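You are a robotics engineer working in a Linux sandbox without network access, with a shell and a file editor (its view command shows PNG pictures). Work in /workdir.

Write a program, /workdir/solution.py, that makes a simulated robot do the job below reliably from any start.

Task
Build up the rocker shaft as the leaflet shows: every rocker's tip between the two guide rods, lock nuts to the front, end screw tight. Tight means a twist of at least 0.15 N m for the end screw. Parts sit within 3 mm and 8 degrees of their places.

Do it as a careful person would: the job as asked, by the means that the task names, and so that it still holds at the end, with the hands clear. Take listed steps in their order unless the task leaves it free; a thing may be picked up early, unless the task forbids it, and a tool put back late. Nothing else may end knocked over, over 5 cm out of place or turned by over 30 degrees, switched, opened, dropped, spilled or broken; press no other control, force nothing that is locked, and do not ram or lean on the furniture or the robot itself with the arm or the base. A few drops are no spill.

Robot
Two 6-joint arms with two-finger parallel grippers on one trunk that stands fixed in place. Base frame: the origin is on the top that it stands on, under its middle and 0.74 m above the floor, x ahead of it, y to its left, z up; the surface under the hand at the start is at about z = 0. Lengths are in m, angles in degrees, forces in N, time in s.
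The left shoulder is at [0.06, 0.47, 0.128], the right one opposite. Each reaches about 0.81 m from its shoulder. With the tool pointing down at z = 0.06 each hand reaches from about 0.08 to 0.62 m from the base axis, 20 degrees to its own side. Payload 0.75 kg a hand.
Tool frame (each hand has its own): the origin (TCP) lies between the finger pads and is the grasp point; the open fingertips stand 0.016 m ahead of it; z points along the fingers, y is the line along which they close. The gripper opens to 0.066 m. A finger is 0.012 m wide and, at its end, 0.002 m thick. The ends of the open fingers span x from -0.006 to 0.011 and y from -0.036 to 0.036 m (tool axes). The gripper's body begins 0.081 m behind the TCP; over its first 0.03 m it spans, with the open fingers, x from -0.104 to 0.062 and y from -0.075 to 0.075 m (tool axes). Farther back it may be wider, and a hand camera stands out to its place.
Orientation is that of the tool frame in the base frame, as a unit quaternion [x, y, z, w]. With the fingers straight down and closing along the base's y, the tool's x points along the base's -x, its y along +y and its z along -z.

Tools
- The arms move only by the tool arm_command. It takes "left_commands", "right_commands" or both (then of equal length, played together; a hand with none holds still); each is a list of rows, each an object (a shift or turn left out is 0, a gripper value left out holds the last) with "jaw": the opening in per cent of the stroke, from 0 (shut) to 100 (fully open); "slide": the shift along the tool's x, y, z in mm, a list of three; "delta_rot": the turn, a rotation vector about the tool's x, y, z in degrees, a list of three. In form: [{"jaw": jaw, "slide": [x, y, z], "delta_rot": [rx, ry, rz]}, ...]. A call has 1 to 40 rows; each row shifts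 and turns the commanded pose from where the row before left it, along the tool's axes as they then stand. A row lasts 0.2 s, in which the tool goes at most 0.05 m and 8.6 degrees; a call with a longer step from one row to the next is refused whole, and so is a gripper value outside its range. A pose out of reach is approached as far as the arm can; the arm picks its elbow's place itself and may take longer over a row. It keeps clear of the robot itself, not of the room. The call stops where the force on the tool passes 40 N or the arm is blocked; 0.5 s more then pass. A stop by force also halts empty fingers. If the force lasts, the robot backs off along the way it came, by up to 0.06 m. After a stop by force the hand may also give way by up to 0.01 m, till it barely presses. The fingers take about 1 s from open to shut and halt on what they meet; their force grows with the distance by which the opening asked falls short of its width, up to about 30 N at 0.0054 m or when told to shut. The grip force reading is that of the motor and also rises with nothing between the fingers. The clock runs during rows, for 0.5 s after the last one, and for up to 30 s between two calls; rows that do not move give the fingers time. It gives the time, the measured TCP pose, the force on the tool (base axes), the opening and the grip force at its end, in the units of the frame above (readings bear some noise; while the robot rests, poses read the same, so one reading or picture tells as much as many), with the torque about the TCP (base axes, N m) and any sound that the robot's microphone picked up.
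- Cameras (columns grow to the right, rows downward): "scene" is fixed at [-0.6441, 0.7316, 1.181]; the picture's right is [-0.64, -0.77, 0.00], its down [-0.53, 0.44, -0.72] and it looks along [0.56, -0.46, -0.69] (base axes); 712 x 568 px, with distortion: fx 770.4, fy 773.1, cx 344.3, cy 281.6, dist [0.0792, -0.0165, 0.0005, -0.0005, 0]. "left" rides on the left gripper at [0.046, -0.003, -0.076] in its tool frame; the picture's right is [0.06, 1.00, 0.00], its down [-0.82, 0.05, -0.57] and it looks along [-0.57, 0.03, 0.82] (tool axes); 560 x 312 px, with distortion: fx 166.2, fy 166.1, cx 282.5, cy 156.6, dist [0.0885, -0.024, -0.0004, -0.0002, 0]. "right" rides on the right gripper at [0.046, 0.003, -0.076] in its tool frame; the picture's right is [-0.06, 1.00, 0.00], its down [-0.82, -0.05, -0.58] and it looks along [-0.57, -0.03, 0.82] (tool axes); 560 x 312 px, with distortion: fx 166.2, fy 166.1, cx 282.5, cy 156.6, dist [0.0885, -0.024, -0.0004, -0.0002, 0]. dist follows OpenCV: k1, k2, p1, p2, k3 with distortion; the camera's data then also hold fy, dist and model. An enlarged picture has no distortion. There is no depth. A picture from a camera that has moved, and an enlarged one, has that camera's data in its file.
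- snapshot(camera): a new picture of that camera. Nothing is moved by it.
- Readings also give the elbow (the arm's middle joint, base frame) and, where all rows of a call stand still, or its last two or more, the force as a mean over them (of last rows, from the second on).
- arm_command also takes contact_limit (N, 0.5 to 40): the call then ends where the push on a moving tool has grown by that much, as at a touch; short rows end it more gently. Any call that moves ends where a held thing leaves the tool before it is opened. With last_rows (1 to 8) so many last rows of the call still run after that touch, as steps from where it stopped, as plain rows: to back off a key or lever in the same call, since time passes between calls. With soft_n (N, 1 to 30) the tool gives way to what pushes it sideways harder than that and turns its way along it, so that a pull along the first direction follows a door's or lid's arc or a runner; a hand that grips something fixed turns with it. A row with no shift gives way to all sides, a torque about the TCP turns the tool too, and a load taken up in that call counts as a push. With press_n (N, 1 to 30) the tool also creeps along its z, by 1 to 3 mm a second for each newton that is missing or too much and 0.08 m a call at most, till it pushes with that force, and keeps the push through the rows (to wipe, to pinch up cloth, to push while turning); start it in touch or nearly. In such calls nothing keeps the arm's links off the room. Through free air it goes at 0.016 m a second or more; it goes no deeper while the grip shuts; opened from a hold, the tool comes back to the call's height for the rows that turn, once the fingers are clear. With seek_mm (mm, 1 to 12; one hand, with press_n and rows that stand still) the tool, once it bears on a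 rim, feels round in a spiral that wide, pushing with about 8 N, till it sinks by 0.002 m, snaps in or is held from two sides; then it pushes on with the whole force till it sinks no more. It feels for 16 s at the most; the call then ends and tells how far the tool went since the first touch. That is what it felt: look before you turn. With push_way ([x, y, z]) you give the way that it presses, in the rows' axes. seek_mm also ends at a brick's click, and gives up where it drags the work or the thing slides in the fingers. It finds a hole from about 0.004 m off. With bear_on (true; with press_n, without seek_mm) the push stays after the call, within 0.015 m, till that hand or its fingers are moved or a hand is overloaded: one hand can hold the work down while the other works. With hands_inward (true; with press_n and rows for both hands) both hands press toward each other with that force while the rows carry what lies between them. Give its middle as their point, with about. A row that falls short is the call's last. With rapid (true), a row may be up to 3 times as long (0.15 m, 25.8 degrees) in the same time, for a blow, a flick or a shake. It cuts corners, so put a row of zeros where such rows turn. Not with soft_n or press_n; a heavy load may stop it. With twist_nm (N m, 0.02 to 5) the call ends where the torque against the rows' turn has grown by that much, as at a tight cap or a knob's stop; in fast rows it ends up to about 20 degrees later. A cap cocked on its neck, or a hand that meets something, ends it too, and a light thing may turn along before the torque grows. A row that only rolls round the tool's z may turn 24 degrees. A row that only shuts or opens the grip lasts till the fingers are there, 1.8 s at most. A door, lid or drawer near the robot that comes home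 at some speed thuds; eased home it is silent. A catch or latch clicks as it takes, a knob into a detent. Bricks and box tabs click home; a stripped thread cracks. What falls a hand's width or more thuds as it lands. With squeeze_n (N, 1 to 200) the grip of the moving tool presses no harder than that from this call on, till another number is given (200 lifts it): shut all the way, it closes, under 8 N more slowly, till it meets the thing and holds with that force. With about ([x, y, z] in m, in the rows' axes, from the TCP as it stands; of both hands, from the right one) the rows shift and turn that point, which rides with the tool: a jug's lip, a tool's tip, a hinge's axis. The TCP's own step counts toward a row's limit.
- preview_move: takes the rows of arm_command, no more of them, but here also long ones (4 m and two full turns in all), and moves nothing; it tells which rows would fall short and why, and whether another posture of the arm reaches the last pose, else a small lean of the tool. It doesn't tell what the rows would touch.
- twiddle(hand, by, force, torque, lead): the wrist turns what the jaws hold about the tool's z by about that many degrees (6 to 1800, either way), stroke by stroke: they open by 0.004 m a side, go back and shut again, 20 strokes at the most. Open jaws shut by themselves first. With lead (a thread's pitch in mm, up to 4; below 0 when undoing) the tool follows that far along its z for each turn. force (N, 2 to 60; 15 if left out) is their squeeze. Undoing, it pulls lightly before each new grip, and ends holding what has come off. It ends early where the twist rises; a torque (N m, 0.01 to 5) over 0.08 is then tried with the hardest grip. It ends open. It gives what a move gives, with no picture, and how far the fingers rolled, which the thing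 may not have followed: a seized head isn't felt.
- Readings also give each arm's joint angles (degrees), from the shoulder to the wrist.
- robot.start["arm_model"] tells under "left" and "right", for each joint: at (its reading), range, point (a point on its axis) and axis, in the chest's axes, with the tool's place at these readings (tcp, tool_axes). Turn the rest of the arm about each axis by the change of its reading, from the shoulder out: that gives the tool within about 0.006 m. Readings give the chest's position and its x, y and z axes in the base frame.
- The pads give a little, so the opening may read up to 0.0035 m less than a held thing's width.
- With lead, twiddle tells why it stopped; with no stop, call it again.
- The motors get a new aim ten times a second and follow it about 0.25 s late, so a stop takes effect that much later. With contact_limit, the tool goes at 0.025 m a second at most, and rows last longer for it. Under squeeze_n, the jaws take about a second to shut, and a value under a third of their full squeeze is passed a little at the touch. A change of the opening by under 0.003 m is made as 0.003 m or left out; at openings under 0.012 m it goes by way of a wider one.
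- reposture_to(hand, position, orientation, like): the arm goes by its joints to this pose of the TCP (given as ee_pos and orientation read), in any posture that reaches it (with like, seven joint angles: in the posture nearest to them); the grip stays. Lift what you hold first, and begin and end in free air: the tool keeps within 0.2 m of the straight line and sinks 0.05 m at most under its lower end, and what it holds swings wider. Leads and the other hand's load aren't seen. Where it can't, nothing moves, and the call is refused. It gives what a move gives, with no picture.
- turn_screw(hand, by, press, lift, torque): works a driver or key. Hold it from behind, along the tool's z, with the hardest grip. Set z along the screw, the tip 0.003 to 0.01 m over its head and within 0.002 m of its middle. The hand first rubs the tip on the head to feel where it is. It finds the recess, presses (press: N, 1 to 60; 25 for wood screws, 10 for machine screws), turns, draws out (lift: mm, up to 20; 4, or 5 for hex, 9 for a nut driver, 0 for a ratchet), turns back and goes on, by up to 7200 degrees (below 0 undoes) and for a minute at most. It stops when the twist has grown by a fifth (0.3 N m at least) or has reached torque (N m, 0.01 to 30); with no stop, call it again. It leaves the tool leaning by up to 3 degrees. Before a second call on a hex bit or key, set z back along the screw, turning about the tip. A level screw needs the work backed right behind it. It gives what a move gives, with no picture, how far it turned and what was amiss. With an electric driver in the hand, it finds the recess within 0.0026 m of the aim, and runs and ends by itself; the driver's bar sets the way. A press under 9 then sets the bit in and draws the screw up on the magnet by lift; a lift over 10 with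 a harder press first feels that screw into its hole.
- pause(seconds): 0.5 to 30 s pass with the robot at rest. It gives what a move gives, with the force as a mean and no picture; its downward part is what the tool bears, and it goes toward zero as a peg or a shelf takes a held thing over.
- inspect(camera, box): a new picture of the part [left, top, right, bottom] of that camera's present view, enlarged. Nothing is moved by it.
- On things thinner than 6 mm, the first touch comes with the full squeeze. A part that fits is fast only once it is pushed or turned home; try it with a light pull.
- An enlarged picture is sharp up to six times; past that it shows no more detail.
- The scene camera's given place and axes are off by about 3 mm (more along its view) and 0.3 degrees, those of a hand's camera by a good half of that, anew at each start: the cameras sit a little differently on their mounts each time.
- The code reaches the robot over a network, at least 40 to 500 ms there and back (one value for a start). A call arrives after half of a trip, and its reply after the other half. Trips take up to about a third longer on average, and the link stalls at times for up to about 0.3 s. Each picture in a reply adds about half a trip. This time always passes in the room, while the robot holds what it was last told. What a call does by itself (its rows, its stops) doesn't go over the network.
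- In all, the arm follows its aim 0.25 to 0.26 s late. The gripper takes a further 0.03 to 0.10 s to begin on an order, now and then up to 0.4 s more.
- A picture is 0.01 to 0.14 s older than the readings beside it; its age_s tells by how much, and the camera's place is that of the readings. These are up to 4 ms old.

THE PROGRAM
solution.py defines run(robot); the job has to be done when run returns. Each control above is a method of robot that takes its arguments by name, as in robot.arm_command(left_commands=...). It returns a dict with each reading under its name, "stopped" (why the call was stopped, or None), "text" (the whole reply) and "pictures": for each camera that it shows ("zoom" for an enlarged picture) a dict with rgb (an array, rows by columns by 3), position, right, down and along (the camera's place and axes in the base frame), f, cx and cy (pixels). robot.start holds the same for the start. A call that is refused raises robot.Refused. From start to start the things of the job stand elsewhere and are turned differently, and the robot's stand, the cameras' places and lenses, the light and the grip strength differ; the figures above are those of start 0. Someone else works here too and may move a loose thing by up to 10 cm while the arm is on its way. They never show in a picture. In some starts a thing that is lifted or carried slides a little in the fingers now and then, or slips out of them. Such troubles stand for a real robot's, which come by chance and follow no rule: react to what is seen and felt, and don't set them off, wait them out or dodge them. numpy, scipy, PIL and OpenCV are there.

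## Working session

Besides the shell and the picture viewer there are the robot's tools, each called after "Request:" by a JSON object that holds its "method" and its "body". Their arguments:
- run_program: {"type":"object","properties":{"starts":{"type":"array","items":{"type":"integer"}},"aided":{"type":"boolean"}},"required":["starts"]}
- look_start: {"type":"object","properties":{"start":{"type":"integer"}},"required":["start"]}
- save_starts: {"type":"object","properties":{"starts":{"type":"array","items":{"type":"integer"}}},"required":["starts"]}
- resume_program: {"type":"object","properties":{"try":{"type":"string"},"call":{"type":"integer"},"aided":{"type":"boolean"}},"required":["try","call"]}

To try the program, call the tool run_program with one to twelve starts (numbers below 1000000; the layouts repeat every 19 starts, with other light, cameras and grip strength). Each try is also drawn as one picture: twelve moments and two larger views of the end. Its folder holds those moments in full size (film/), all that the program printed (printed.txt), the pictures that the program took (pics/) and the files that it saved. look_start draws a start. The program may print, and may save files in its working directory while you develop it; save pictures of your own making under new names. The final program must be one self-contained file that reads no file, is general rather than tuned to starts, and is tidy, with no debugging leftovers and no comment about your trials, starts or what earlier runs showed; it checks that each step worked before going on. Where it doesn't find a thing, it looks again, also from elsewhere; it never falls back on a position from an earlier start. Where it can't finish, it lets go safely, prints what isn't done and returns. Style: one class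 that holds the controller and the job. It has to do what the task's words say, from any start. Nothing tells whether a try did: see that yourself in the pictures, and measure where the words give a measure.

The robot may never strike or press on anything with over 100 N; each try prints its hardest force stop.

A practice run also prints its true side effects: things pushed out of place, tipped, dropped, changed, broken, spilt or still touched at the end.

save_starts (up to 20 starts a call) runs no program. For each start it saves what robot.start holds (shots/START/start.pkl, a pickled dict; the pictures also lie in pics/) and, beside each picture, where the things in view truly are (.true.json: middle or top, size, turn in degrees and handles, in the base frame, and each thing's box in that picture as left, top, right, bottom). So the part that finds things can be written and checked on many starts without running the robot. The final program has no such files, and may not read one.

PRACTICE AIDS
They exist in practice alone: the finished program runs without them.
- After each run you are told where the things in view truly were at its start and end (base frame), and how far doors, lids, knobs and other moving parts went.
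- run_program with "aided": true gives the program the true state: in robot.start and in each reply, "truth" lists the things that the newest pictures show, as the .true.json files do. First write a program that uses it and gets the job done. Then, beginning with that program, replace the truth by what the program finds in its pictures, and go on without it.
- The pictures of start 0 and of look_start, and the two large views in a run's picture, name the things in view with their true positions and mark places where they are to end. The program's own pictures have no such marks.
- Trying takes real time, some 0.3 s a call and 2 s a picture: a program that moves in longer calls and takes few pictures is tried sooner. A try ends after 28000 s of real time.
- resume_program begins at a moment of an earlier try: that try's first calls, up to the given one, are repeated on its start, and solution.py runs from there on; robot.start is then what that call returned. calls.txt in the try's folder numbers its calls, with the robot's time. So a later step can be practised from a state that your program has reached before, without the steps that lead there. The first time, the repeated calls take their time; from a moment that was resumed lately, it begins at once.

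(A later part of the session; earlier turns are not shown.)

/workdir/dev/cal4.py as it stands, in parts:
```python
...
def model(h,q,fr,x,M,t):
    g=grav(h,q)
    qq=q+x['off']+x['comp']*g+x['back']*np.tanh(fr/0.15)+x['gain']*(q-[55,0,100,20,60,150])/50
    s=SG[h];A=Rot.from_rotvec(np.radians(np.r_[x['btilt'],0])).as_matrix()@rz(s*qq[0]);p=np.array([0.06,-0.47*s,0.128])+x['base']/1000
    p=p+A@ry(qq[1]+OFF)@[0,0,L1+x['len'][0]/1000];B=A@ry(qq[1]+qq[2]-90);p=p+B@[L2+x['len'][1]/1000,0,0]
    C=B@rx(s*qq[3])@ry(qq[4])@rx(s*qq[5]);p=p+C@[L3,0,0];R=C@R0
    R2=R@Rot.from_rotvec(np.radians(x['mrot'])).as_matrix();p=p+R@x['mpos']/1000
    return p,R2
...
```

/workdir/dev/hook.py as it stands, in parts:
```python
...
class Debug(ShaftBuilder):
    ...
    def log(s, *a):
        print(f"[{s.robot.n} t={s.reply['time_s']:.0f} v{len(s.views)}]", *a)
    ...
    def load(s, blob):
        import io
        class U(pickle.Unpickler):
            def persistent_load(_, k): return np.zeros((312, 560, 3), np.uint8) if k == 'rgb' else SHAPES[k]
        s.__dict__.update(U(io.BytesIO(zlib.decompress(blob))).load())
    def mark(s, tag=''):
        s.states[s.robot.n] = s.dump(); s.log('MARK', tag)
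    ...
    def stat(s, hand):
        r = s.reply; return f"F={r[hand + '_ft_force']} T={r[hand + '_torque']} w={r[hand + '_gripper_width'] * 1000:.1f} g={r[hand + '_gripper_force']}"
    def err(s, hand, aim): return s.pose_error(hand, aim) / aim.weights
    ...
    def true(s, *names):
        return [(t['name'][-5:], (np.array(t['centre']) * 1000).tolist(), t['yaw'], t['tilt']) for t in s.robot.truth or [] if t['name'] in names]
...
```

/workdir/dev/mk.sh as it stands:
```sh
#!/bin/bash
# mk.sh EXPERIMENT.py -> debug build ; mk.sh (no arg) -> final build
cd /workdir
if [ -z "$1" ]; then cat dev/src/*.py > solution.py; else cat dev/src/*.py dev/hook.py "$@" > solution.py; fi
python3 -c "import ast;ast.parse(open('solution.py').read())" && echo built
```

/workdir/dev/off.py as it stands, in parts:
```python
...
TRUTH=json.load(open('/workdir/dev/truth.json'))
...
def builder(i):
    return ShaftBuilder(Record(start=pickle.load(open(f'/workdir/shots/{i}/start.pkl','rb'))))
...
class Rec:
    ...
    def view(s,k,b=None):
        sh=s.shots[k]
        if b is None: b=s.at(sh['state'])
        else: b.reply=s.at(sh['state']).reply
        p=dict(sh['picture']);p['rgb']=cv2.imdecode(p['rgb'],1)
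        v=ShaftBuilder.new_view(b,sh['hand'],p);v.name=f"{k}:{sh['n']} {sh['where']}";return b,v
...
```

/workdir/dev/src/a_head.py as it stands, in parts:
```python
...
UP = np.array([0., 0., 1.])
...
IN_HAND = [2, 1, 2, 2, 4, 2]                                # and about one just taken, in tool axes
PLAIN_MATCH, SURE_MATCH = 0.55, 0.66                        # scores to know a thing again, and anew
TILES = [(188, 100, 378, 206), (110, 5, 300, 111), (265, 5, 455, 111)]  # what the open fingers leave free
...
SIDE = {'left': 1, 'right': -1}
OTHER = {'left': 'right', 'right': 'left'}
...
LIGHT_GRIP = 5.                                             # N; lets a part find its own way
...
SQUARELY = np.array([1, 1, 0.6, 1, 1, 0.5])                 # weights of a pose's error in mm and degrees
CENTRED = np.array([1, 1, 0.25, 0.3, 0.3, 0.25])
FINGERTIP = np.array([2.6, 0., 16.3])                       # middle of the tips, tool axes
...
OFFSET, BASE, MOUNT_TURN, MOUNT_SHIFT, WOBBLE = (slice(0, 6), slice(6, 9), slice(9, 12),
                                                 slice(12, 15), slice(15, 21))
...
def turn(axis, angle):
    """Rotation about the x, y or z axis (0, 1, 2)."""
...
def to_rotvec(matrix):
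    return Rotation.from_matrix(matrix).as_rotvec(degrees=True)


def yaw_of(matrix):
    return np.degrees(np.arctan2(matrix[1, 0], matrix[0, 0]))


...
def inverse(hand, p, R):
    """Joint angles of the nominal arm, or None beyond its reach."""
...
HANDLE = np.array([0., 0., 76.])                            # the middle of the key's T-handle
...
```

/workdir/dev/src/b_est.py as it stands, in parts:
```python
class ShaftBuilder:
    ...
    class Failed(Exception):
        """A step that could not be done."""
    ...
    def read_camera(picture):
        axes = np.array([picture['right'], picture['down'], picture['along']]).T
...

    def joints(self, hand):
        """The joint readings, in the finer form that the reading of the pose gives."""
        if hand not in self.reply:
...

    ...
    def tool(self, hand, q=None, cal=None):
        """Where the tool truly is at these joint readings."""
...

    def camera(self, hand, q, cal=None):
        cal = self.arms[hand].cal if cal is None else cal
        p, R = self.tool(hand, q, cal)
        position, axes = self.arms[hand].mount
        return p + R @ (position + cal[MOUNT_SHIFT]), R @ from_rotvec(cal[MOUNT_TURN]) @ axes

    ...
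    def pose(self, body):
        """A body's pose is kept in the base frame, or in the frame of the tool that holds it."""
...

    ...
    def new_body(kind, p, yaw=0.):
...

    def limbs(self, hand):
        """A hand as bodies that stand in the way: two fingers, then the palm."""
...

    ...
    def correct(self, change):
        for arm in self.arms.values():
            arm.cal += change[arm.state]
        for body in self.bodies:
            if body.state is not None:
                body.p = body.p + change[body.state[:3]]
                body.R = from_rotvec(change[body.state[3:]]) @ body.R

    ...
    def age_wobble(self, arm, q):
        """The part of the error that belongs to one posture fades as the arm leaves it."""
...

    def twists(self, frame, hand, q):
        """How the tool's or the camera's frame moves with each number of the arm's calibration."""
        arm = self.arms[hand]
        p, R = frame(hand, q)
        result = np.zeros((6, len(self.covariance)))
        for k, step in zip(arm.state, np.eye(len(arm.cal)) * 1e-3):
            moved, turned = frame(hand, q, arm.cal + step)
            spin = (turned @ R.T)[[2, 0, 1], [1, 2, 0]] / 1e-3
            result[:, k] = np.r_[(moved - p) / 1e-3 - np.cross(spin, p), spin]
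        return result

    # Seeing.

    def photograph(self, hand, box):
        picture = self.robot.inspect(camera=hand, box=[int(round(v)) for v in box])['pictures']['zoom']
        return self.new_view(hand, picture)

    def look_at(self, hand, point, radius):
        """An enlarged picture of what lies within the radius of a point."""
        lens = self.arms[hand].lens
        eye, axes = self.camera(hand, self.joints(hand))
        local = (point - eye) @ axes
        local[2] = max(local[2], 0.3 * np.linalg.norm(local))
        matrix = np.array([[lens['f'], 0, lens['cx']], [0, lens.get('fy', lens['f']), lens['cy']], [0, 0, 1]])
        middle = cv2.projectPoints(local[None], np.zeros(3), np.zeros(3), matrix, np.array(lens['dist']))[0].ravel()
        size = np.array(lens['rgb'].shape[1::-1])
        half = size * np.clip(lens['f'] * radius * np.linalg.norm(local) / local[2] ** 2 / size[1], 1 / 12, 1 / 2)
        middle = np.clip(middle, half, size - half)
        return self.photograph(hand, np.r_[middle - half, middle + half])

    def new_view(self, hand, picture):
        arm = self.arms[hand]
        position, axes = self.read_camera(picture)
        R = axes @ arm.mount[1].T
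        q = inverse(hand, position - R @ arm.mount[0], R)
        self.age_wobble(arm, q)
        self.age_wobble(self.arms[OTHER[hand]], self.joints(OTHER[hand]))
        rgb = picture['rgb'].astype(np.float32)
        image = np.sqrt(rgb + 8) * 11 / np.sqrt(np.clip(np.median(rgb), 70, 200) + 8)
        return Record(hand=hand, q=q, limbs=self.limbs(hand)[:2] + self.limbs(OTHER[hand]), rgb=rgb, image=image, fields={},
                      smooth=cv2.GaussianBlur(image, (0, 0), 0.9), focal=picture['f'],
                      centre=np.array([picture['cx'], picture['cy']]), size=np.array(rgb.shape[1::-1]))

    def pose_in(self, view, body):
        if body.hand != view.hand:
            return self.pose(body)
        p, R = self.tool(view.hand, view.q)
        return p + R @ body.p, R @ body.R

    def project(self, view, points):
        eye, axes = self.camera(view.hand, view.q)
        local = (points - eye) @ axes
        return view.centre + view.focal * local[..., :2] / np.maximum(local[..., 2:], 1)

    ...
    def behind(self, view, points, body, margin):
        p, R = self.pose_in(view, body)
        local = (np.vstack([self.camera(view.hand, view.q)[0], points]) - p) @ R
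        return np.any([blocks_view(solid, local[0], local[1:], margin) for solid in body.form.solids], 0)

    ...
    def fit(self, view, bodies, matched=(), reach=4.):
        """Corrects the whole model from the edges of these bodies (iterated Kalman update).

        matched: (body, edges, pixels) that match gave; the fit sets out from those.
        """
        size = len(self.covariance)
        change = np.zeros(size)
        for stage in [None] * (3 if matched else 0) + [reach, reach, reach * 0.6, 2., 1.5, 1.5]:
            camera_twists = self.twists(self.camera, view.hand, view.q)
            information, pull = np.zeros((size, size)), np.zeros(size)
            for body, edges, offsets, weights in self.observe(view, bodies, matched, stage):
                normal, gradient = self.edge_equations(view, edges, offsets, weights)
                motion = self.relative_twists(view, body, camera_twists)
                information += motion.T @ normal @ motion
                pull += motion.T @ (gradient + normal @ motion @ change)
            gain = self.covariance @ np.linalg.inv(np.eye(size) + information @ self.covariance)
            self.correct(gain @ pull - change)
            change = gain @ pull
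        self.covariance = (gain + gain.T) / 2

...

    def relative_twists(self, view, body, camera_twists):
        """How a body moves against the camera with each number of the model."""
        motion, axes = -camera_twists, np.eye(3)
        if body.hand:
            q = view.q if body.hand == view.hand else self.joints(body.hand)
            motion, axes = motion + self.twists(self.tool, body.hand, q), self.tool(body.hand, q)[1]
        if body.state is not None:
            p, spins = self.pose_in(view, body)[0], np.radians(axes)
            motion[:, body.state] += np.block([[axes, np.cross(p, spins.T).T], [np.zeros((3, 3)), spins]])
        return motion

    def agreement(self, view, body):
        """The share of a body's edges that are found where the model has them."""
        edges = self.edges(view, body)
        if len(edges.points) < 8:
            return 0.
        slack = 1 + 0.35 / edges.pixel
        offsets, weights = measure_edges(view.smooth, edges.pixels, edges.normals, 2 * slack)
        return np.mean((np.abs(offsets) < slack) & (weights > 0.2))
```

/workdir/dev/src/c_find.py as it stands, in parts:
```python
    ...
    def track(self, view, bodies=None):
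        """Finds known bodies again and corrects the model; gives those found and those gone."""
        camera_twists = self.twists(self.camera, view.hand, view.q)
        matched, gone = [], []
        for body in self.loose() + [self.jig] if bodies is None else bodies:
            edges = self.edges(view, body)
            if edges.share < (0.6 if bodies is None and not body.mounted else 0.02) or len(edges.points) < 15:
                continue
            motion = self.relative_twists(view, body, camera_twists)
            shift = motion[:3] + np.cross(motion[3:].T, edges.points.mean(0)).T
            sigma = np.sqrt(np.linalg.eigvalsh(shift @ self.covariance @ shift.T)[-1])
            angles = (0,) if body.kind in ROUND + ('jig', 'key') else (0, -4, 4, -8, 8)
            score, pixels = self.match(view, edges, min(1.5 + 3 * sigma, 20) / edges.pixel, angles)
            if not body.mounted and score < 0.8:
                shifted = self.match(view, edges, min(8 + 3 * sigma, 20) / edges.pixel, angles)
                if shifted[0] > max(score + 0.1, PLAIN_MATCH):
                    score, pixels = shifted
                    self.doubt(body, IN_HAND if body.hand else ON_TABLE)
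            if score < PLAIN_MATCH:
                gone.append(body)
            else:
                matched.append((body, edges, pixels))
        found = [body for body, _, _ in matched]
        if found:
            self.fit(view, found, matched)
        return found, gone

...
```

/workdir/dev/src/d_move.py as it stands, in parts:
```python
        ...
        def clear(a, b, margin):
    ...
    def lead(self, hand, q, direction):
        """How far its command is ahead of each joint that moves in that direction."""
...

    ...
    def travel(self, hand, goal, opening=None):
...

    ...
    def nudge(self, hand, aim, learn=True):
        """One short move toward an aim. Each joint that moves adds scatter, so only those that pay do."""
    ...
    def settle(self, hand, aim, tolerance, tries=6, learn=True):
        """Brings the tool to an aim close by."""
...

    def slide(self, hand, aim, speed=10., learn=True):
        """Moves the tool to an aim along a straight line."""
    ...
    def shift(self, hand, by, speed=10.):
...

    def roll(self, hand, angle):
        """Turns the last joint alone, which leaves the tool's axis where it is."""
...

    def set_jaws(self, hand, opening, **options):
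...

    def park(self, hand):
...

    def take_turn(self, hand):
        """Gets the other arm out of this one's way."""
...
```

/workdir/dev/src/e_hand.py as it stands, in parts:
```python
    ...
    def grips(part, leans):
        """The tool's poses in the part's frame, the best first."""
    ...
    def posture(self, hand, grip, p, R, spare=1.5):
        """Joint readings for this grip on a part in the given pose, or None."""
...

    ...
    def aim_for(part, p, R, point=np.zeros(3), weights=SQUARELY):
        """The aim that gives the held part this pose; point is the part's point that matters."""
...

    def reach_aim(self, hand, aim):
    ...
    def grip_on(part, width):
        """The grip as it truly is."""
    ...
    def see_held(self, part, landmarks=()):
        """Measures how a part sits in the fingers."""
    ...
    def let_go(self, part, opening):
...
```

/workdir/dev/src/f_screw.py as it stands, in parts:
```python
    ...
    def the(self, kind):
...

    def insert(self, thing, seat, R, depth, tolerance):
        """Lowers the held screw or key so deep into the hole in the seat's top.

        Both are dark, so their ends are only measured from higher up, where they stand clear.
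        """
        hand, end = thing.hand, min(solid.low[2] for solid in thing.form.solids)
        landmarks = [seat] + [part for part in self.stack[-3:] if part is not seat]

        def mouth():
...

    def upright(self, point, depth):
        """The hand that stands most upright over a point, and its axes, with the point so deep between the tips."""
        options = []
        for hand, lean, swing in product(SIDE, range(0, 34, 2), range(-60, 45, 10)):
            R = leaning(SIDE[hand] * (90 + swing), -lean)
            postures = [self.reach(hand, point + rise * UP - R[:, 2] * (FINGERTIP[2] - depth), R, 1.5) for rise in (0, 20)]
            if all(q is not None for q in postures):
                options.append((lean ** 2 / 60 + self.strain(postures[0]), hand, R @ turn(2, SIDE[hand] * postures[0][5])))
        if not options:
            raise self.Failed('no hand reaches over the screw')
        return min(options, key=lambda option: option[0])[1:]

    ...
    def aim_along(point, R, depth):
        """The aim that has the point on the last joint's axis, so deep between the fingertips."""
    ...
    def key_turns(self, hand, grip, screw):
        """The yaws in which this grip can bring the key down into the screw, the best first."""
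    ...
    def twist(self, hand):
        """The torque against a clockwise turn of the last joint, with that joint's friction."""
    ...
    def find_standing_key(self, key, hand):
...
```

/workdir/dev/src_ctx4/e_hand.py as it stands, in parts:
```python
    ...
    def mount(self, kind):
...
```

```bash
cd /workdir/dev; python3 - <<'E'
s=open('src/b_est.py').read()
s=s.replace('''        arm = self.arms[hand]
        position, axes = self.read_camera(picture)
        R = axes @ arm.mount[1].T
        q = inverse(hand, position - R @ arm.mount[0], R)
        self.age_wobble(arm, q)
        self.age_wobble(self.arms[OTHER[hand]], self.joints(OTHER[hand]))
''','''        for arm in self.arms.values():
            self.age_wobble(arm, self.joints(arm.hand))
''')
s=s.replace('''        return Record(hand=hand, q=q, limbs=self.limbs(hand)[:2] + self.limbs(OTHER[hand]), rgb=rgb, image=image, fields={},
''','''        return Record(hand=hand, limbs=self.limbs(hand)[:2] + self.limbs(OTHER[hand]), rgb=rgb, image=image, fields={},
''')
old=s[s.index("    def pose_in(self"):s.index("    def project(self")]
s=s.replace(old,'')
s=s.replace("self.pose_in(view, body)","self.pose(body)")
s=s.replace("self.camera(view.hand, view.q)","self.camera(view.hand)")
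s=s.replace("self.camera(hand, self.joints(hand))","self.camera(hand)")
s=s.replace('''    def camera(self, hand, q, cal=None):''','''    def camera(self, hand, q=None, cal=None):''')
s=s.replace("self.twists(self.camera, view.hand, view.q)","self.twists(self.camera, view.hand)")
s=s.replace('''    def twists(self, frame, hand, q):''','''    def twists(self, frame, hand):''')
s=s.replace('''        p, R = frame(hand, q)
        result''','''        p, R = frame(hand)
        result''')
s=s.replace("frame(hand, q, arm.cal + step)","frame(hand, cal=arm.cal + step)")
old=s[s.index("    def relative_twists"):s.index("    def agreement")]
s=s.replace(old,'')
s=s.replace("self.relative_twists(view, body, camera_twists)","self.body_twists(body) - camera_twists")
s=s.replace('''    # Seeing.
''','''    def body_twists(self, body):
        """How a body moves with each number of the model."""
        motion, axes = np.zeros((6, len(self.covariance))), np.eye(3)
        if body.hand:
            motion, axes = self.twists(self.tool, body.hand), self.tool(body.hand)[1]
        if body.state is not None:
            p, spins = self.pose(body)[0], np.radians(axes)
            motion[:, body.state] += np.block([[axes, np.cross(p, spins.T).T], [np.zeros((3, 3)), spins]])
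        return motion

    def allow_slip(self, body):
        """A held body may have shifted a little, and swung about the fingertips."""
        slip = np.eye(6)
        slip[:3, 3:] = np.radians(np.cross(np.eye(3), body.p - FINGERTIP).T)
        self.covariance[np.ix_(body.state, body.state)] += slip * np.square(SLIP) @ slip.T

    def touches(self, body, point, seat, height):
        """Corrects the model by a touch: this point of a held body is as high as the seat's top."""
        motion = self.body_twists(body) - self.body_twists(seat)
        rate = motion[2] + np.cross(motion[3:].T, point)[:, 2]
        spread = self.covariance @ rate
        gain = spread / (rate @ spread + 0.2 ** 2)
        self.correct(gain * (height - point[2]))
        self.covariance -= np.outer(gain, spread)

    # Seeing.
''')
open('src/b_est.py','w').write(s)
s=open('src/c_find.py').read()
s=s.replace("self.camera(view.hand, view.q)","self.camera(view.hand)").replace("self.twists(self.camera, view.hand, view.q)","self.twists(self.camera, view.hand)")
s=s.replace("self.relative_twists(view, body, camera_twists)","self.body_twists(body) - camera_twists")
s=s.replace('''                continue
            motion = self.body_twists''','''                continue
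            if body.hand:
                self.allow_slip(body)
            motion = self.body_twists''')
open('src/c_find.py','w').write(s)
s=open('src/a_head.py').read()
s=s.replace("PLAIN_MATCH, SURE","SLIP = [0.15, 0.05, 0.15, 0.5, 0.8, 0.3]                    # how far it may move there unseen\nPLAIN_MATCH, SURE")
open('src/a_head.py','w').write(s)
E
grep -n "view.q\|pose_in" src/*.py
cat > e13.py <<'E'


def main(b):
    block, screw, key = b.the('block'), b.the('screw'), b.the('key')
    hand = key.hand
    for a in b.arms.values():
        a.command = None; a.lag *= 0
        b.covariance[a.state[BASE], a.state[BASE]] += 1
    turns = b.key_turns(hand, b.grip_on(key, 16), screw)
    yaw = next(y for y in turns if abs((y - yaw_of(screw.R) + 30) % 60 - 30) <= 1)
    b.park('left')
    marks = [screw] + b.stack[-3:]
    mouth = lambda: screw.p + 8 * UP
    W = np.array([1, 1, .3, .5, .5, .3])
    aim = lambda h, dy=0, off=0: b.aim_for(key, mouth() + h * UP + off, turn(2, yaw + dy), np.zeros(3), W)
    b.travel(hand, b.reach_aim(hand, aim(16)))
    b.verbose = False
    for cycle in range(9):
        b.see_held(key, marks)
        b.track(b.look_at(hand, mouth() + 8 * UP, 20), [key] + marks)
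        b.nudge(hand, aim(7)); b.settle(hand, aim(3), 1.3, 4)
        b.track(b.look_at(hand, mouth(), 20), marks)
        b.log('CYCLE', cycle, b.err(hand, aim(3)), key.p, to_rotvec(key.R))
        b.nudge(hand, aim(-1.5), False); off = np.zeros(3)
        for k in range(10):
            e = b.err(hand, aim(0)); b.log('  ', k, e, off)
            if e[2] > 3.2: break
            if k == 2:
                b.track(b.look_at(hand, mouth(), 20), marks)
                b.touches(key, b.pose(key)[0], screw, mouth()[2] - 0.2)
                e = b.err(hand, aim(0)); b.log('   touched', e, key.p, screw.p, b.true('hex key'))
            off = np.clip(0.5 * off + 0.3 * e[:3] * [1, 1, 0], -2.5, 2.5)
            b.nudge(hand, aim(-4, (0, 0, 3, -3)[k % 4] * (cycle % 2), off), False)
        b.see_held(key, marks); b.log('  seen', b.err(hand, aim(0)), key.p, to_rotvec(key.R), b.true('hex key', 'end screw'))
        b.slide(hand, aim(16), 4)
E
cd ..; dev/mk.sh dev/resume.txt dev/e13.py
```

```text
built
```

Request:
{"method": "resume_program", "body": {"try": "026_start7", "call": 641, "aided": true}}

```text
start 7: the program ran to its end; ended at 1296 s after 116 calls; force stops 0; side effects: rs key is still touched; rs intake2 was dropped, not set down; rs exhaust2 was dropped, not set down; rs stand2 was dropped, not set down; picture: runs/030_start7/film.png
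truly, at the start (base frame, m): thrust collar middle [0.097, -0.033, 0.005], turned -120.0 degrees; exhaust rocker middle [0.124, 0.127, 0.008], turned -63.0 degrees; shaft pedestal middle [0.143, -0.201, 0.01], turned -114.0 degrees; intake rocker middle [0.2, 0.155, 0.008], turned -93.0 degrees; spacer sleeve middle [0.088, -0.121, 0.01], turned -106.0 degrees; intake rocker middle [0.267, 0.147, 0.008], turned -75.0 degrees; shaft pedestal middle [0.264, -0.183, 0.01], turned -77.0 degrees; exhaust rocker middle [0.211, 0.269, 0.008], turned -80.0 degrees; spacer sleeve middle [0.167, -0.272, 0.01], turned -98.0 degrees; exhaust rocker middle [0.334, 0.253, 0.008], turned -87.0 degrees; shaft pedestal middle [0.431, -0.16, 0.01], turned -104.0 degrees; intake rocker middle [0.342, 0.09, 0.008], turned -79.0 degrees; thrust collar middle [0.368, -0.086, 0.005], turned -73.0 degrees; shaft end cap middle [0.415, -0.227, 0.006], turned -56.0 degrees; end screw middle [0.257, -0.327, 0.031], turned -95.0 degrees; hex key middle [0.327, -0.332, 0.048], turned -95.0 degrees
truly, at the end (base frame, m): thrust collar middle [0.25, 0.005, 0.247], turned -166.0 degrees; exhaust rocker middle [0.248, 0.0, 0.198], turned -95.0 degrees; shaft pedestal middle [0.257, 0.005, 0.144], turned -90.0 degrees; intake rocker middle [0.249, -0.001, 0.126], turned -92.0 degrees; spacer sleeve middle [0.25, 0.005, 0.18], turned 144.0 degrees; intake rocker middle [0.249, -0.001, 0.234], turned -91.0 degrees; shaft pedestal middle [0.257, 0.005, 0.216], turned -91.0 degrees; exhaust rocker middle [0.249, -0.001, 0.162], turned -90.0 degrees; spacer sleeve middle [0.25, 0.005, 0.108], turned 119.0 degrees; exhaust rocker middle [0.249, -0.001, 0.054], turned -89.0 degrees; shaft pedestal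 middle [0.257, 0.005, 0.072], turned -90.0 degrees; intake rocker middle [0.249, -0.001, 0.09], turned -90.0 degrees; shaft end cap middle [0.25, 0.005, 0.259], turned -141.0 degrees; end screw middle [0.25, 0.005, 0.26], turned -103.0 degrees; hex key middle [0.252, 0.005, 0.33], turned 47.0 degrees; leaflet middle [0.532, 0.383, 0.133], turned -91.0 degrees
16  0.29  0.33  0.02  0.36 -0.55] [45.28 -0.86 75.98] [249.43   1.75 265.27] [('x key', [250.0, 5.0, 314.0], 48.0, 1)]
[744 t=1277 v36]    3 [-0.13  0.33  0.41  0.04  0.49 -0.41] [0.01 0.05 0.  ]
[745 t=1279 v36]    4 [ 0.05  0.09  4.23 -0.42 -0.56  1.64] [-0.03  0.13  0.  ]
[746 t=1279 v37]   seen [ 0.36  0.22  4.32 -0.24 -0.73  1.65] [45.58 -0.92 75.87] [  -0.09 -145.74    0.41] [('screw', [250.0, 5.0, 260.0], -103.0, 0), ('x key', [250.0, 5.0, 310.0], 45.0, 1)]
[752 t=1287 v40] CYCLE 8 [-0.99  0.    0.56  1.07 -0.55  0.73] [45.2  -0.83 76.27] [   0.02 -146.08    0.47]
[753 t=1290 v40]    0 [ 0.74  0.27 -0.06  0.03  0.14 -0.41] [0. 0. 0.]
[754 t=1291 v40]    1 [-0.21 -0.67  0.8  -0.05  0.25 -0.35] [0.22 0.08 0.  ]
[755 t=1292 v40]    2 [-0.25 -0.42  4.1   0.18  0.01  0.11] [ 0.05 -0.16  0.  ]
[756 t=1292 v41]   seen [ 0.17 -0.26  4.13  0.45 -0.29  0.12] [45.64 -0.87 76.  ] [  -0.02 -145.66    0.46] [('screw', [250.0, 5.0, 260.0], -103.0, 0), ('x key', [250.0, 6.0, 311.0], 47.0, 1)]
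```

```bash
cd /workdir; grep -v '^$' runs/030_start7/printed.txt | cut -c1-200 | head -110
```

```text
[649 t=1154 v3] CYCLE 0 [ 0.01 -0.17 -1.64  1.01 -0.98  0.76] [45.51 -1.39 76.32] [  -0.07 -145.59    0.01]
[650 t=1157 v3]    0 [-0.03  1.35  1.43 -0.04 -0.34  0.09] [0. 0. 0.]
[651 t=1158 v3]    1 [-0.85 -1.47  2.38 -0.31 -0.35  0.13] [-0.01  0.41  0.  ]
[652 t=1159 v3]    2 [-0.03  0.42  1.36 -0.46 -0.46  0.34] [-0.26 -0.24  0.  ]
[653 t=1159 v4]    touched [ 0.38  0.7   0.29 -0.42 -0.33  0.31] [45.54 -1.38 75.96] [249.41   1.72 265.29] [('x key', [249.0, 4.0, 315.0], 47.0, 0)]
[654 t=1161 v4]    3 [ 0.15  0.94  0.13 -0.45 -0.02 -0.06] [-0.01  0.09  0.  ]
[655 t=1163 v4]    4 [ 0.29  0.92  0.15 -0.4  -0.12 -0.07] [0.04 0.33 0.  ]
[656 t=1164 v4]    5 [ 0.02  0.82  0.14 -0.47 -0.07  0.09] [0.11 0.44 0.  ]
[657 t=1166 v4]    6 [-0.06  0.92  0.08 -0.34 -0.17  0.25] [0.06 0.47 0.  ]
[658 t=1167 v4]    7 [-0.56 -0.38  4.42  0.01 -0.57  0.55] [0.01 0.51 0.  ]
[659 t=1167 v5]   seen [-0.41 -0.23  4.39  0.13 -0.69  0.62] [45.85 -1.37 75.92] [  -0.   -145.4    -0.04] [('screw', [250.0, 5.0, 260.0], -103.0, 0), ('x key', [250.0, 5.0, 311.0], 47.0, 1)]
[665 t=1175 v8] CYCLE 1 [ 0.45  0.12 -0.97  1.29 -0.45  0.37] [45.54 -1.2  76.22] [   0.01 -145.69    0.14]
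[666 t=1178 v8]    0 [ 0.31  1.27 -0.26  0.46  0.19 -0.48] [0. 0. 0.]
[667 t=1179 v8]    1 [-0.56 -2.32  0.33  0.01  0.37 -0.59] [0.09 0.38 0.  ]
[668 t=1180 v8]    2 [ 0.4   2.14  0.62  0.51  0.33 -0.45] [-0.12 -0.51  0.  ]
[669 t=1180 v9]    touched [ 0.7   2.41  0.28  0.56  0.32 -0.43] [45.56 -1.2  76.02] [249.42   1.72 265.3 ] [('x key', [249.0, 3.0, 315.0], 48.0, 1)]
[670 t=1183 v9]    3 [-0.57 -0.73  1.53  0.49  0.56 -0.56] [0.15 0.47 0.  ]
[671 t=1184 v9]    4 [-0.45 -0.2   1.89 -0.43 -0.63  1.86] [-0.1   0.02  0.  ]
[672 t=1185 v9]    5 [-0.69 -0.06  2.17  0.03 -0.09  0.53] [-0.18 -0.05  0.  ]
[673 t=1186 v9]    6 [-0.65 -0.02  2.68  0.13 -0.04  0.56] [-0.3  -0.05  0.  ]
[674 t=1188 v9]    7 [-0.38  0.07  4.98  1.06  0.78 -1.04] [-0.34 -0.03  0.  ]
[675 t=1188 v10]   seen [-0.1  -0.11  5.01  0.95  0.6  -1.05] [45.66 -0.96 76.04] [   0.05 -145.63    0.37] [('screw', [250.0, 5.0, 260.0], -103.0, 0), ('x key', [249.0, 6.0, 310.0], 48.0, 2)]
[682 t=1197 v13] CYCLE 2 [ 0.47 -0.5   1.34  1.2  -0.47 -0.06] [45.07 -0.83 76.51] [   0.1  -146.18    0.48]
[683 t=1200 v13]    0 [ 0.04  0.51 -1.67  0.11  0.12 -0.48] [0. 0. 0.]
[684 t=1201 v13]    1 [-1.13 -4.02  0.53 -0.36  0.26 -0.45] [0.01 0.15 0.  ]
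[685 t=1202 v13]    2 [-0.15  1.24  0.79 -0.06  0.13 -0.37] [-0.33 -1.13  0.  ]
[686 t=1202 v14]    touched [ 0.27  1.51  0.3  -0.02  0.1  -0.38] [45.09 -0.83 76.26] [249.42   1.73 265.3 ] [('x key', [249.0, 4.0, 315.0], 48.0, 1)]
[687 t=1205 v14]    3 [ 0.28  1.77  0.2  -0.05  0.08 -0.29] [-0.09 -0.11  0.  ]
[688 t=1206 v14]    4 [-0.05  1.15  0.21 -0.07  0.04 -0.14] [0.04 0.48 0.  ]
[689 t=1208 v14]    5 [-0.09 -0.41  3.21  0.02 -0.4   0.58] [0.01 0.58 0.  ]
[690 t=1208 v15]   seen [ 0.1  -0.13  3.1   0.29 -0.61  0.61] [45.51 -0.89 76.05] [   0.1  -145.77    0.41] [('screw', [250.0, 5.0, 260.0], -103.0, 0), ('x key', [250.0, 6.0, 312.0], 47.0, 1)]
[699 t=1219 v18] CYCLE 3 [-0.54  0.37  3.96  1.3  -0.96  1.77] [45.13 -0.82 76.41] [   0.11 -146.12    0.47]
[700 t=1221 v18]    0 [ 0.79 -0.15  0.15 -0.21 -0.21  0.39] [0. 0. 0.]
[701 t=1222 v18]    1 [-0.28 -0.52  1.91  0.4   0.63 -0.64] [ 0.24 -0.05  0.  ]
[702 t=1224 v18]    2 [-0.41 -0.36  5.12  0.85  0.44 -0.54] [ 0.03 -0.18  0.  ]
[703 t=1224 v19]   seen [-0.28 -0.47  4.69  1.04  0.23 -0.59] [45.55 -0.92 76.18] [  -0.03 -145.71    0.42] [('screw', [250.0, 5.0, 260.0], -103.0, 0), ('x key', [250.0, 6.0, 311.0], 48.0, 2)]
[709 t=1232 v22] CYCLE 4 [-0.23  0.7  -1.95  1.26 -0.38  0.1 ] [45.19 -0.87 76.49] [  -0.   -146.03    0.46]
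[710 t=1234 v22]    0 [-0.11  0.56  1.12 -0.25 -0.1   0.18] [0. 0. 0.]
[711 t=1236 v22]    1 [-0.42  0.14  1.29 -0.33 -0.02  0.29] [-0.03  0.17  0.  ]
[712 t=1237 v22]    2 [-1.   -0.34  3.33 -0.38 -0.24  0.76] [-0.14  0.13  0.  ]
[713 t=1237 v23]   seen [-0.27 -0.38  3.31 -0.2  -0.5   0.67] [45.49 -0.96 76.29] [  -0.17 -145.72    0.41] [('screw', [250.0, 5.0, 260.0], -103.0, 0), ('x key', [250.0, 5.0, 312.0], 46.0, 0)]
[718 t=1244 v26] CYCLE 5 [ 0.25  0.05 -3.14  0.56 -0.48  0.93] [45.18 -0.82 76.59] [  -0.02 -145.99    0.5 ]
[719 t=1246 v26]    0 [-0.3   0.08  0.4   0.31  0.11  0.39] [0. 0. 0.]
[720 t=1247 v26]    1 [-0.69 -1.38  1.6   0.13 -0.01  0.7 ] [-0.09  0.02  0.  ]
[721 t=1249 v26]    2 [-0.88 -0.89  1.83  0.05 -0.25  1.26] [-0.25 -0.4   0.  ]
[722 t=1249 v27]    touched [ 0.22 -0.05  0.42  0.06 -0.29  1.25] [45.21 -0.82 75.95] [249.43   1.74 265.29] [('x key', [250.0, 5.0, 314.0], 46.0, 1)]
[723 t=1251 v27]    3 [ 0.27 -0.22  4.06  1.24  0.41 -0.86] [-0.06 -0.22  0.  ]
[724 t=1251 v28]   seen [ 0.3  -0.02  4.05  1.43  0.32 -0.87] [45.55 -0.93 75.88] [  -0.11 -145.75    0.4 ] [('screw', [250.0, 5.0, 260.0], -103.0, 0), ('x key', [250.0, 6.0, 310.0], 48.0, 2)]
[730 t=1259 v31] CYCLE 6 [ 0.02 -0.52 -1.1   0.87 -0.65  0.91] [45.23 -0.89 76.22] [  -0.01 -146.06    0.42]
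[731 t=1261 v31]    0 [-0.21  0.82  0.51  0.35 -0.18  0.19] [0. 0. 0.]
[732 t=1262 v31]    1 [-0.27 -0.16  4.58  0.44 -0.46  0.66] [-0.06  0.25  0.  ]
[733 t=1262 v32]   seen [ 0.21 -0.21  4.59  0.63 -0.7   0.65] [45.54 -0.95 76.03] [  -0.06 -145.75    0.38] [('screw', [250.0, 5.0, 260.0], -103.0, 0), ('x key', [250.0, 6.0, 310.0], 47.0, 1)]
[739 t=1270 v35] CYCLE 7 [ 0.79  0.63  0.42  1.36 -0.4   0.2 ] [45.27 -0.86 76.34] [  -0.04 -145.98    0.46]
[740 t=1273 v35]    0 [ 0.02  0.    0.03  0.08  0.42 -0.75] [0. 0. 0.]
[741 t=1274 v35]    1 [-0.27 -0.23  1.02  0.13  0.57 -0.72] [0.01 0.   0.  ]
[742 t=1275 v35]    2 [-0.28 -0.17  1.23  0.03  0.36 -0.52] [-0.08 -0.07  0.  ]
[743 t=1275 v36]    touched [ 0.16  0.29  0.33  0.02  0.36 -0.55] [45.28 -0.86 75.98] [249.43   1.75 265.27] [('x key', [250.0, 5.0, 314.0], 48.0, 1)]
[744 t=1277 v36]    3 [-0.13  0.33  0.41  0.04  0.49 -0.41] [0.01 0.05 0.  ]
[745 t=1279 v36]    4 [ 0.05  0.09  4.23 -0.42 -0.56  1.64] [-0.03  0.13  0.  ]
[746 t=1279 v37]   seen [ 0.36  0.22  4.32 -0.24 -0.73  1.65] [45.58 -0.92 75.87] [  -0.09 -145.74    0.41] [('screw', [250.0, 5.0, 260.0], -103.0, 0), ('x key', [250.0, 5.0, 310.0], 45.0, 1)]
[752 t=1287 v40] CYCLE 8 [-0.99  0.    0.56  1.07 -0.55  0.73] [45.2  -0.83 76.27] [   0.02 -146.08    0.47]
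[753 t=1290 v40]    0 [ 0.74  0.27 -0.06  0.03  0.14 -0.41] [0. 0. 0.]
[754 t=1291 v40]    1 [-0.21 -0.67  0.8  -0.05  0.25 -0.35] [0.22 0.08 0.  ]
[755 t=1292 v40]    2 [-0.25 -0.42  4.1   0.18  0.01  0.11] [ 0.05 -0.16  0.  ]
[756 t=1292 v41]   seen [ 0.17 -0.26  4.13  0.45 -0.29  0.12] [45.64 -0.87 76.  ] [  -0.02 -145.66    0.46] [('screw', [250.0, 5.0, 260.0], -103.0, 0), ('x key', [250.0, 6.0, 311.0], 47.0, 1)]
```

```bash
cd /workdir/dev; cat > t20.py <<'E'
from off import *
b=builder(7);key=b.new_body('key',(0,0,0))
J=json.load(open('jigs.json'));print(J)
for x in (150,200,250):
  for y in (5,55):
    for hand in SIDE:
        out=[]
        for lean in (-30,-35,-45,-55,-65):
            g=[g for g in b.grips(key,(lean,))][0]
            ok=[]
            for yaw in range(-180,180,2):
                qs=[b.posture(hand,g,np.array([x,y,273+r]),turn(2,yaw)) for r in (-5,16)]
                if all(q is not None for q in qs): ok.append(round(yaw_of(turn(2,yaw)@g.R)))
            out.append((lean,2*len(ok),(min(ok),max(ok)) if ok else None))
        print(x,y,hand,out)
    try:
        h,R=b.upright(np.array([x,y,268+76.]),6);print('   upright',h,round(np.degrees(np.arccos(-R[2,2]))))
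    except Exception as e: print(e)
T=TRUTH
for i in range(19):
    t=T[str(i)] if isinstance(T,dict) else T[i]
    print(i,[(np.round(np.array(u['centre'][:2])*1000).tolist(),u['yaw']) for u in t if u['name'] in('hex key','end screw','leaflet')])
E
python3 t20.py
```

```text
{'0': [148, 4, 0], '1': [204, 58, 0], '2': [252, 6, 0], '3': [200, 54, 0], '4': [200, 6, 0], '5': [202, 8, 0], '6': [206, 60, 0], '7': [246, 4, 0], '8': [202, 56, 0], '9': [254, 0, 0], '10': [208, 64, 0], '11': [152, 60, 0], '12': [198, 56, 0], '13': [152, -2, 180], '14': [202, 56, 0], '15': [202, 56, 0], '16': [252, 6, 0], '17': [200, 54, 0], '18': [152, 8, 0]}
150 5 left [(-30, 38, (46, 82)), (-35, 48, (38, 84)), (-45, 62, (28, 88)), (-55, 72, (22, 92)), (-65, 78, (16, 92))]
150 5 right [(-30, 30, (-80, -52)), (-35, 44, (-84, -42)), (-45, 58, (-88, -32)), (-55, 68, (-90, -24)), (-65, 76, (-92, -18))]
   upright left 22
150 55 left [(-30, 70, (22, 90)), (-35, 74, (20, 92)), (-45, 80, (16, 94)), (-55, 86, (12, 96)), (-65, 88, (10, 96))]
150 55 right [(-30, 0, None), (-35, 8, (-76, -70)), (-45, 34, (-82, -50)), (-55, 50, (-86, -38)), (-65, 58, (-88, -32))]
   upright left 14
200 5 left [(-30, 50, (60, 108)), (-35, 60, (50, 108)), (-45, 72, (38, 108)), (-55, 80, (30, 108)), (-65, 84, (24, 106))]
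200 5 right [(-30, 46, (-108, -64)), (-35, 54, (-106, -54)), (-45, 66, (-106, -42)), (-55, 74, (-106, -34)), (-65, 80, (-106, -28))]
   upright left 22
200 55 left [(-30, 84, (34, 116)), (-35, 86, (30, 114)), (-45, 90, (24, 112)), (-55, 94, (20, 112)), (-65, 96, (16, 110))]
200 55 right [(-30, 0, None), (-35, 18, (-100, -84)), (-45, 44, (-102, -60)), (-55, 56, (-102, -48)), (-65, 64, (-102, -40))]
   upright left 10
250 5 left [(-30, 62, (76, 136)), (-35, 70, (64, 132)), (-45, 78, (50, 126)), (-55, 84, (42, 124)), (-65, 88, (36, 122))]
250 5 right [(-30, 52, (-134, -84)), (-35, 64, (-130, -68)), (-45, 74, (-126, -54)), (-55, 80, (-122, -44)), (-65, 84, (-120, -38))]
   upright left 24
250 55 left [(-30, 98, (50, 146)), (-35, 98, (44, 140)), (-45, 98, (36, 132)), (-55, 100, (30, 128)), (-65, 104, (24, 126))]
250 55 right [(-30, 0, None), (-35, 0, None), (-45, 52, (-120, -70)), (-55, 64, (-118, -56)), (-65, 70, (-116, -48))]
   upright left 16
0 [([261.0, -342.0], -78.0), ([329.0, -328.0], -78.0)]
1 [([272.0, -281.0], -112.0), ([337.0, -307.0], -112.0)]
2 [([207.0, -340.0], -124.0), ([265.0, -379.0], -124.0)]
3 [([246.0, -285.0], -79.0), ([314.0, -271.0], -79.0)]
4 [([214.0, -359.0], -90.0), ([284.0, -360.0], -90.0)]
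5 [([79.0, -323.0], -109.0), ([145.0, -345.0], -109.0)]
6 [([112.0, -312.0], -60.0), ([173.0, -277.0], -60.0)]
7 [([257.0, -327.0], -95.0), ([327.0, -332.0], -95.0)]
8 [([86.0, -277.0], -115.0), ([449.0, 325.0], -98.0)]
9 [([270.0, -364.0], -61.0), ([331.0, -330.0], -61.0)]
10 [([84.0, -293.0], -115.0), ([147.0, -323.0], -115.0)]
11 [([220.0, -283.0], -79.0), ([438.0, 430.0], -89.0)]
12 [([214.0, -316.0], -64.0), ([440.0, 412.0], -82.0)]
13 [([241.0, 320.0], 83.0), ([172.0, 329.0], 83.0)]
14 [([90.0, -303.0], -67.0), ([466.0, 400.0], -92.0)]
15 [([159.0, -310.0], -85.0), ([229.0, -303.0], -85.0)]
16 [([290.0, -388.0], -68.0), ([355.0, -361.0], -68.0)]
17 [([193.0, -317.0], -76.0), ([261.0, -300.0], -76.0)]
18 [([158.0, -325.0], -115.0), ([221.0, -354.0], -115.0)]
```

```bash
cd /workdir/dev; python3 - <<'E'
s=open('src/f_screw.py').read()
old=s[s.index("    def insert("):s.index("    def upright(")]
new='''    def insert(self, thing, seat, R, depth):
        """Lowers the held screw or key so deep into the hole in the seat's top.

        Both are dark, so their ends are measured from higher up, where they stand clear. The
        last millimetre is felt: the end rests lightly on the rim and is nudged till it sinks.
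        """
        hand, end = thing.hand, min(solid.low[2] for solid in thing.form.solids) * UP
        landmarks = [seat] + [part for part in self.stack[-3:] if part is not seat]

        def mouth():
            return seat.p + seat.form.height * UP

        def tip():
            p, axes = self.pose(thing)
            return p + axes @ end

        def aim(height, aside=0.):
            return self.aim_for(thing, mouth() + height * UP + aside - end, R, end, CENTRED)

        self.travel(hand, self.reach_aim(hand, aim(16)))
        for _ in range(5):
            self.see_held(thing, landmarks)
            self.track(self.look_at(hand, mouth() + 8 * UP, 20), [thing] + landmarks)
            self.nudge(hand, aim(7))
            self.settle(hand, aim(3), 1.3, 4)
            self.track(self.look_at(hand, mouth(), 20), landmarks)
            self.nudge(hand, aim(-1.5), False)
            aside = np.zeros(3)
            for count in range(10):
                if tip()[2] < mouth()[2] - 3.2:
                    break
                if count == 2:
                    self.track(self.look_at(hand, mouth(), 20), landmarks)
                    self.touches(thing, tip(), seat, mouth()[2] - 0.3)
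                aside = np.clip(0.5 * aside + 0.3 * (mouth() - tip()) * [1, 1, 0], -2.5, 2.5)
                self.nudge(hand, aim(-4, aside), False)
            self.see_held(thing, landmarks)
            if tip()[2] < mouth()[2] - 2.5 and np.linalg.norm((tip() - mouth())[:2]) < 3:
                break
            self.shift(hand, (mouth()[2] + 16 - tip()[2]) * UP, 4)
        else:
            raise self.Failed(f'the {thing.kind} did not go into its hole')
        if depth > 7:
            self.set_jaws(hand, 0, squeeze_n=LIGHT_GRIP)
        for height in np.linspace(-4, -depth, int(depth / 8) + 2)[1:]:
            self.nudge(hand, aim(height), False)

'''
s=s.replace(old,new)
open('src/f_screw.py','w').write(s)
s=open('src/a_head.py').read()
s=s.replace("CENTRED = np.array([1, 1, 0.25, 0.3, 0.3, 0.25])","CENTRED = np.array([1, 1, 0.3, 0.5, 0.5, 0.3])")
open('src/a_head.py','w').write(s)
E
cat > e14.py <<'E'


def main(b):
    block, screw, key = b.the('block'), b.the('screw'), b.the('key')
    hand = key.hand
    for a in b.arms.values():
        a.command = None; a.lag *= 0
        b.covariance[a.state[BASE], a.state[BASE]] += 1
    turns = b.key_turns(hand, b.grip_on(key, 16), screw)
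    yaw = next(y for y in turns if abs((y - yaw_of(screw.R) + 30) % 60 - 30) <= 1)
    b.park('left')
    b.verbose = False
    b.insert(key, screw, turn(2, yaw), 6)
    b.verbose = True
    b.let_go(key, 36); key.mounted = True
    b.find_standing_key(key, hand); b.log(b.true('hex key', 'end screw'))
    b.shift(hand, 35 * UP - 15 * b.tool(hand)[1][:, 2])
    middle = lambda: key.p + key.R @ HANDLE
    hand, R = b.upright(middle(), 7)
    b.take_turn(hand)
    def across():
        y = np.cross(R[:, 2], key.R[:, 0]); y /= np.linalg.norm(y)
        options = [np.c_[np.cross(s * y, R[:, 2]), s * y, R[:, 2]] for s in (1, -1)]
        qs = [b.reach_aim(hand, b.aim_along(middle(), o, 7)) for o in options]
        return max([(SIDE[hand] * q[5], k) for k, q in enumerate(qs) if q is not None])[1], options
    k, o = across(); R = o[k]
    b.travel(hand, b.reach_aim(hand, b.aim_along(middle() + 20 * UP, R, 7)), 40)
    b.log(hand, b.joints(hand))
    b.find_standing_key(key, hand); b.log(b.true('hex key', 'end screw'))
    b.mark('over key')
    k, o = across(); R = o[k]
    b.slide(hand, b.aim_along(middle(), R, 7), 5)
    b.settle(hand, b.aim_along(middle(), R, 7), 1)
    b.find_standing_key(key, hand)
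    b.settle(hand, b.aim_along(middle(), R, 7), 1)
    b.roll(hand, -6); b.log('back', b.twist(hand))
    b.roll(hand, 6); b.log('free', b.twist(hand))
    b.set_jaws(hand, 18, squeeze_n=200)
    b.mark('caged')
    for k in range(22):
        if not b.roll(hand, 12): break
        t = b.twist(hand); st = b.stat(hand); q = b.joints(hand); lead = (b.arms[hand].command - q)
        b.look_at(hand, middle() - 20 * UP, 60)
        b.log(k, 'J6 %.1f lead %.2f twist %.2f' % (q[5], lead[5], t), st, b.true('hex key', 'end screw'))
        if t > 1.3 or abs(q[5]) > 160: break
    b.roll(hand, -25); b.set_jaws(hand, 40)
    b.look_at(hand, middle() - 20 * UP, 60); b.log(b.true('hex key', 'end screw'))
E
cd ..; dev/mk.sh dev/resume.txt dev/e14.py
```

```text
built
```

Request:
{"method": "resume_program", "body": {"try": "026_start7", "call": 641, "aided": true}}

```text
start 7: the program ran to its end; ended at 1210 s after 45 calls; force stops 0; side effects: rs intake2 was dropped, not set down; rs exhaust2 was dropped, not set down; rs stand2 was dropped, not set down; picture: runs/031_start7/film.png
truly, at the start (base frame, m): thrust collar middle [0.097, -0.033, 0.005], turned -120.0 degrees; exhaust rocker middle [0.124, 0.127, 0.008], turned -63.0 degrees; shaft pedestal middle [0.143, -0.201, 0.01], turned -114.0 degrees; intake rocker middle [0.2, 0.155, 0.008], turned -93.0 degrees; spacer sleeve middle [0.088, -0.121, 0.01], turned -106.0 degrees; intake rocker middle [0.267, 0.147, 0.008], turned -75.0 degrees; shaft pedestal middle [0.264, -0.183, 0.01], turned -77.0 degrees; exhaust rocker middle [0.211, 0.269, 0.008], turned -80.0 degrees; spacer sleeve middle [0.167, -0.272, 0.01], turned -98.0 degrees; exhaust rocker middle [0.334, 0.253, 0.008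], turned -87.0 degrees; shaft pedestal middle [0.431, -0.16, 0.01], turned -104.0 degrees; intake rocker middle [0.342, 0.09, 0.008], turned -79.0 degrees; thrust collar middle [0.368, -0.086, 0.005], turned -73.0 degrees; shaft end cap middle [0.415, -0.227, 0.006], turned -56.0 degrees; end screw middle [0.257, -0.327, 0.031], turned -95.0 degrees; hex key middle [0.327, -0.332, 0.048], turned -95.0 degrees
truly, at the end (base frame, m): thrust collar middle [0.25, 0.005, 0.247], turned -166.0 degrees; exhaust rocker middle [0.248, 0.0, 0.198], turned -95.0 degrees; shaft pedestal middle [0.257, 0.005, 0.144], turned -90.0 degrees; intake rocker middle [0.249, -0.001, 0.126], turned -92.0 degrees; spacer sleeve middle [0.25, 0.005, 0.18], turned 144.0 degrees; intake rocker middle [0.249, -0.001, 0.234], turned -91.0 degrees; shaft pedestal middle [0.257, 0.005, 0.216], turned -91.0 degrees; exhaust rocker middle [0.249, -0.001, 0.162], turned -90.0 degrees; spacer sleeve middle [0.25, 0.005, 0.108], turned 119.0 degrees; exhaust rocker middle [0.249, -0.001, 0.054], turned -89.0 degrees; shaft pedestal middle [0.257, 0.005, 0.072], turned -90.0 degrees; intake rocker middle [0.249, -0.001, 0.09], turned -90.0 degrees; shaft end cap middle [0.25, 0.005, 0.259], turned -141.0 degrees; end screw middle [0.25, 0.005, 0.26], turned -155.0 degrees; hex key middle [0.252, 0.007, 0.31], turned -5.0 degrees; screw block middle [0.292, -0.33, 0.018], turned -94.0 degrees
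0, 5.0, 310.0], 21.0, 3)]
[677 t=1199 v11] 2 J6 76.0 lead -0.54 twist 0.18 F=[1.9, -9.3, 5.6] T=[0.09, 0.29, 0.09] w=20.2 g=9.5 [('screw', [250.0, 5.0, 260.0], -138.0, 0), ('x key', [248.0, 6.0, 310.0], 9.0, 3)]
[679 t=1200 v12] 3 J6 63.9 lead -0.41 twist 0.16 F=[3.2, -10.3, 6.4] T=[0.32, 0.26, 0.13] w=19.5 g=8.3 [('screw', [250.0, 5.0, 260.0], -151.0, 0), ('x key', [248.0, 7.0, 310.0], -4.0, 3)]
[681 t=1203 v13] 4 J6 51.8 lead -0.32 twist 0.06 F=[1.2, -2.7, 2.4] T=[0.25, 0.13, 0.06] w=18.9 g=4.5 [('screw', [250.0, 5.0, 260.0], -164.0, 0), ('x key', [249.0, 7.0, 310.0], -16.0, 4)]
   [682 arm_command] stopped in row 2 (left hand): the held thing left the tool; the commanded pose is now the measured one stopped in row 2 (left hand): the held thing left the tool; the commanded pose is now the measured one
[685 t=1209 v13]  jaws 40 F=[-1.2, 5.3, -4.5] T=[0.18, -0.06, -0.11] w=39.9 g=0.0
[686 t=1209 v14] [('screw', [250.0, 5.0, 260.0], -155.0, 0), ('x key', [252.0, 7.0, 310.0], -5.0, 4)]
```

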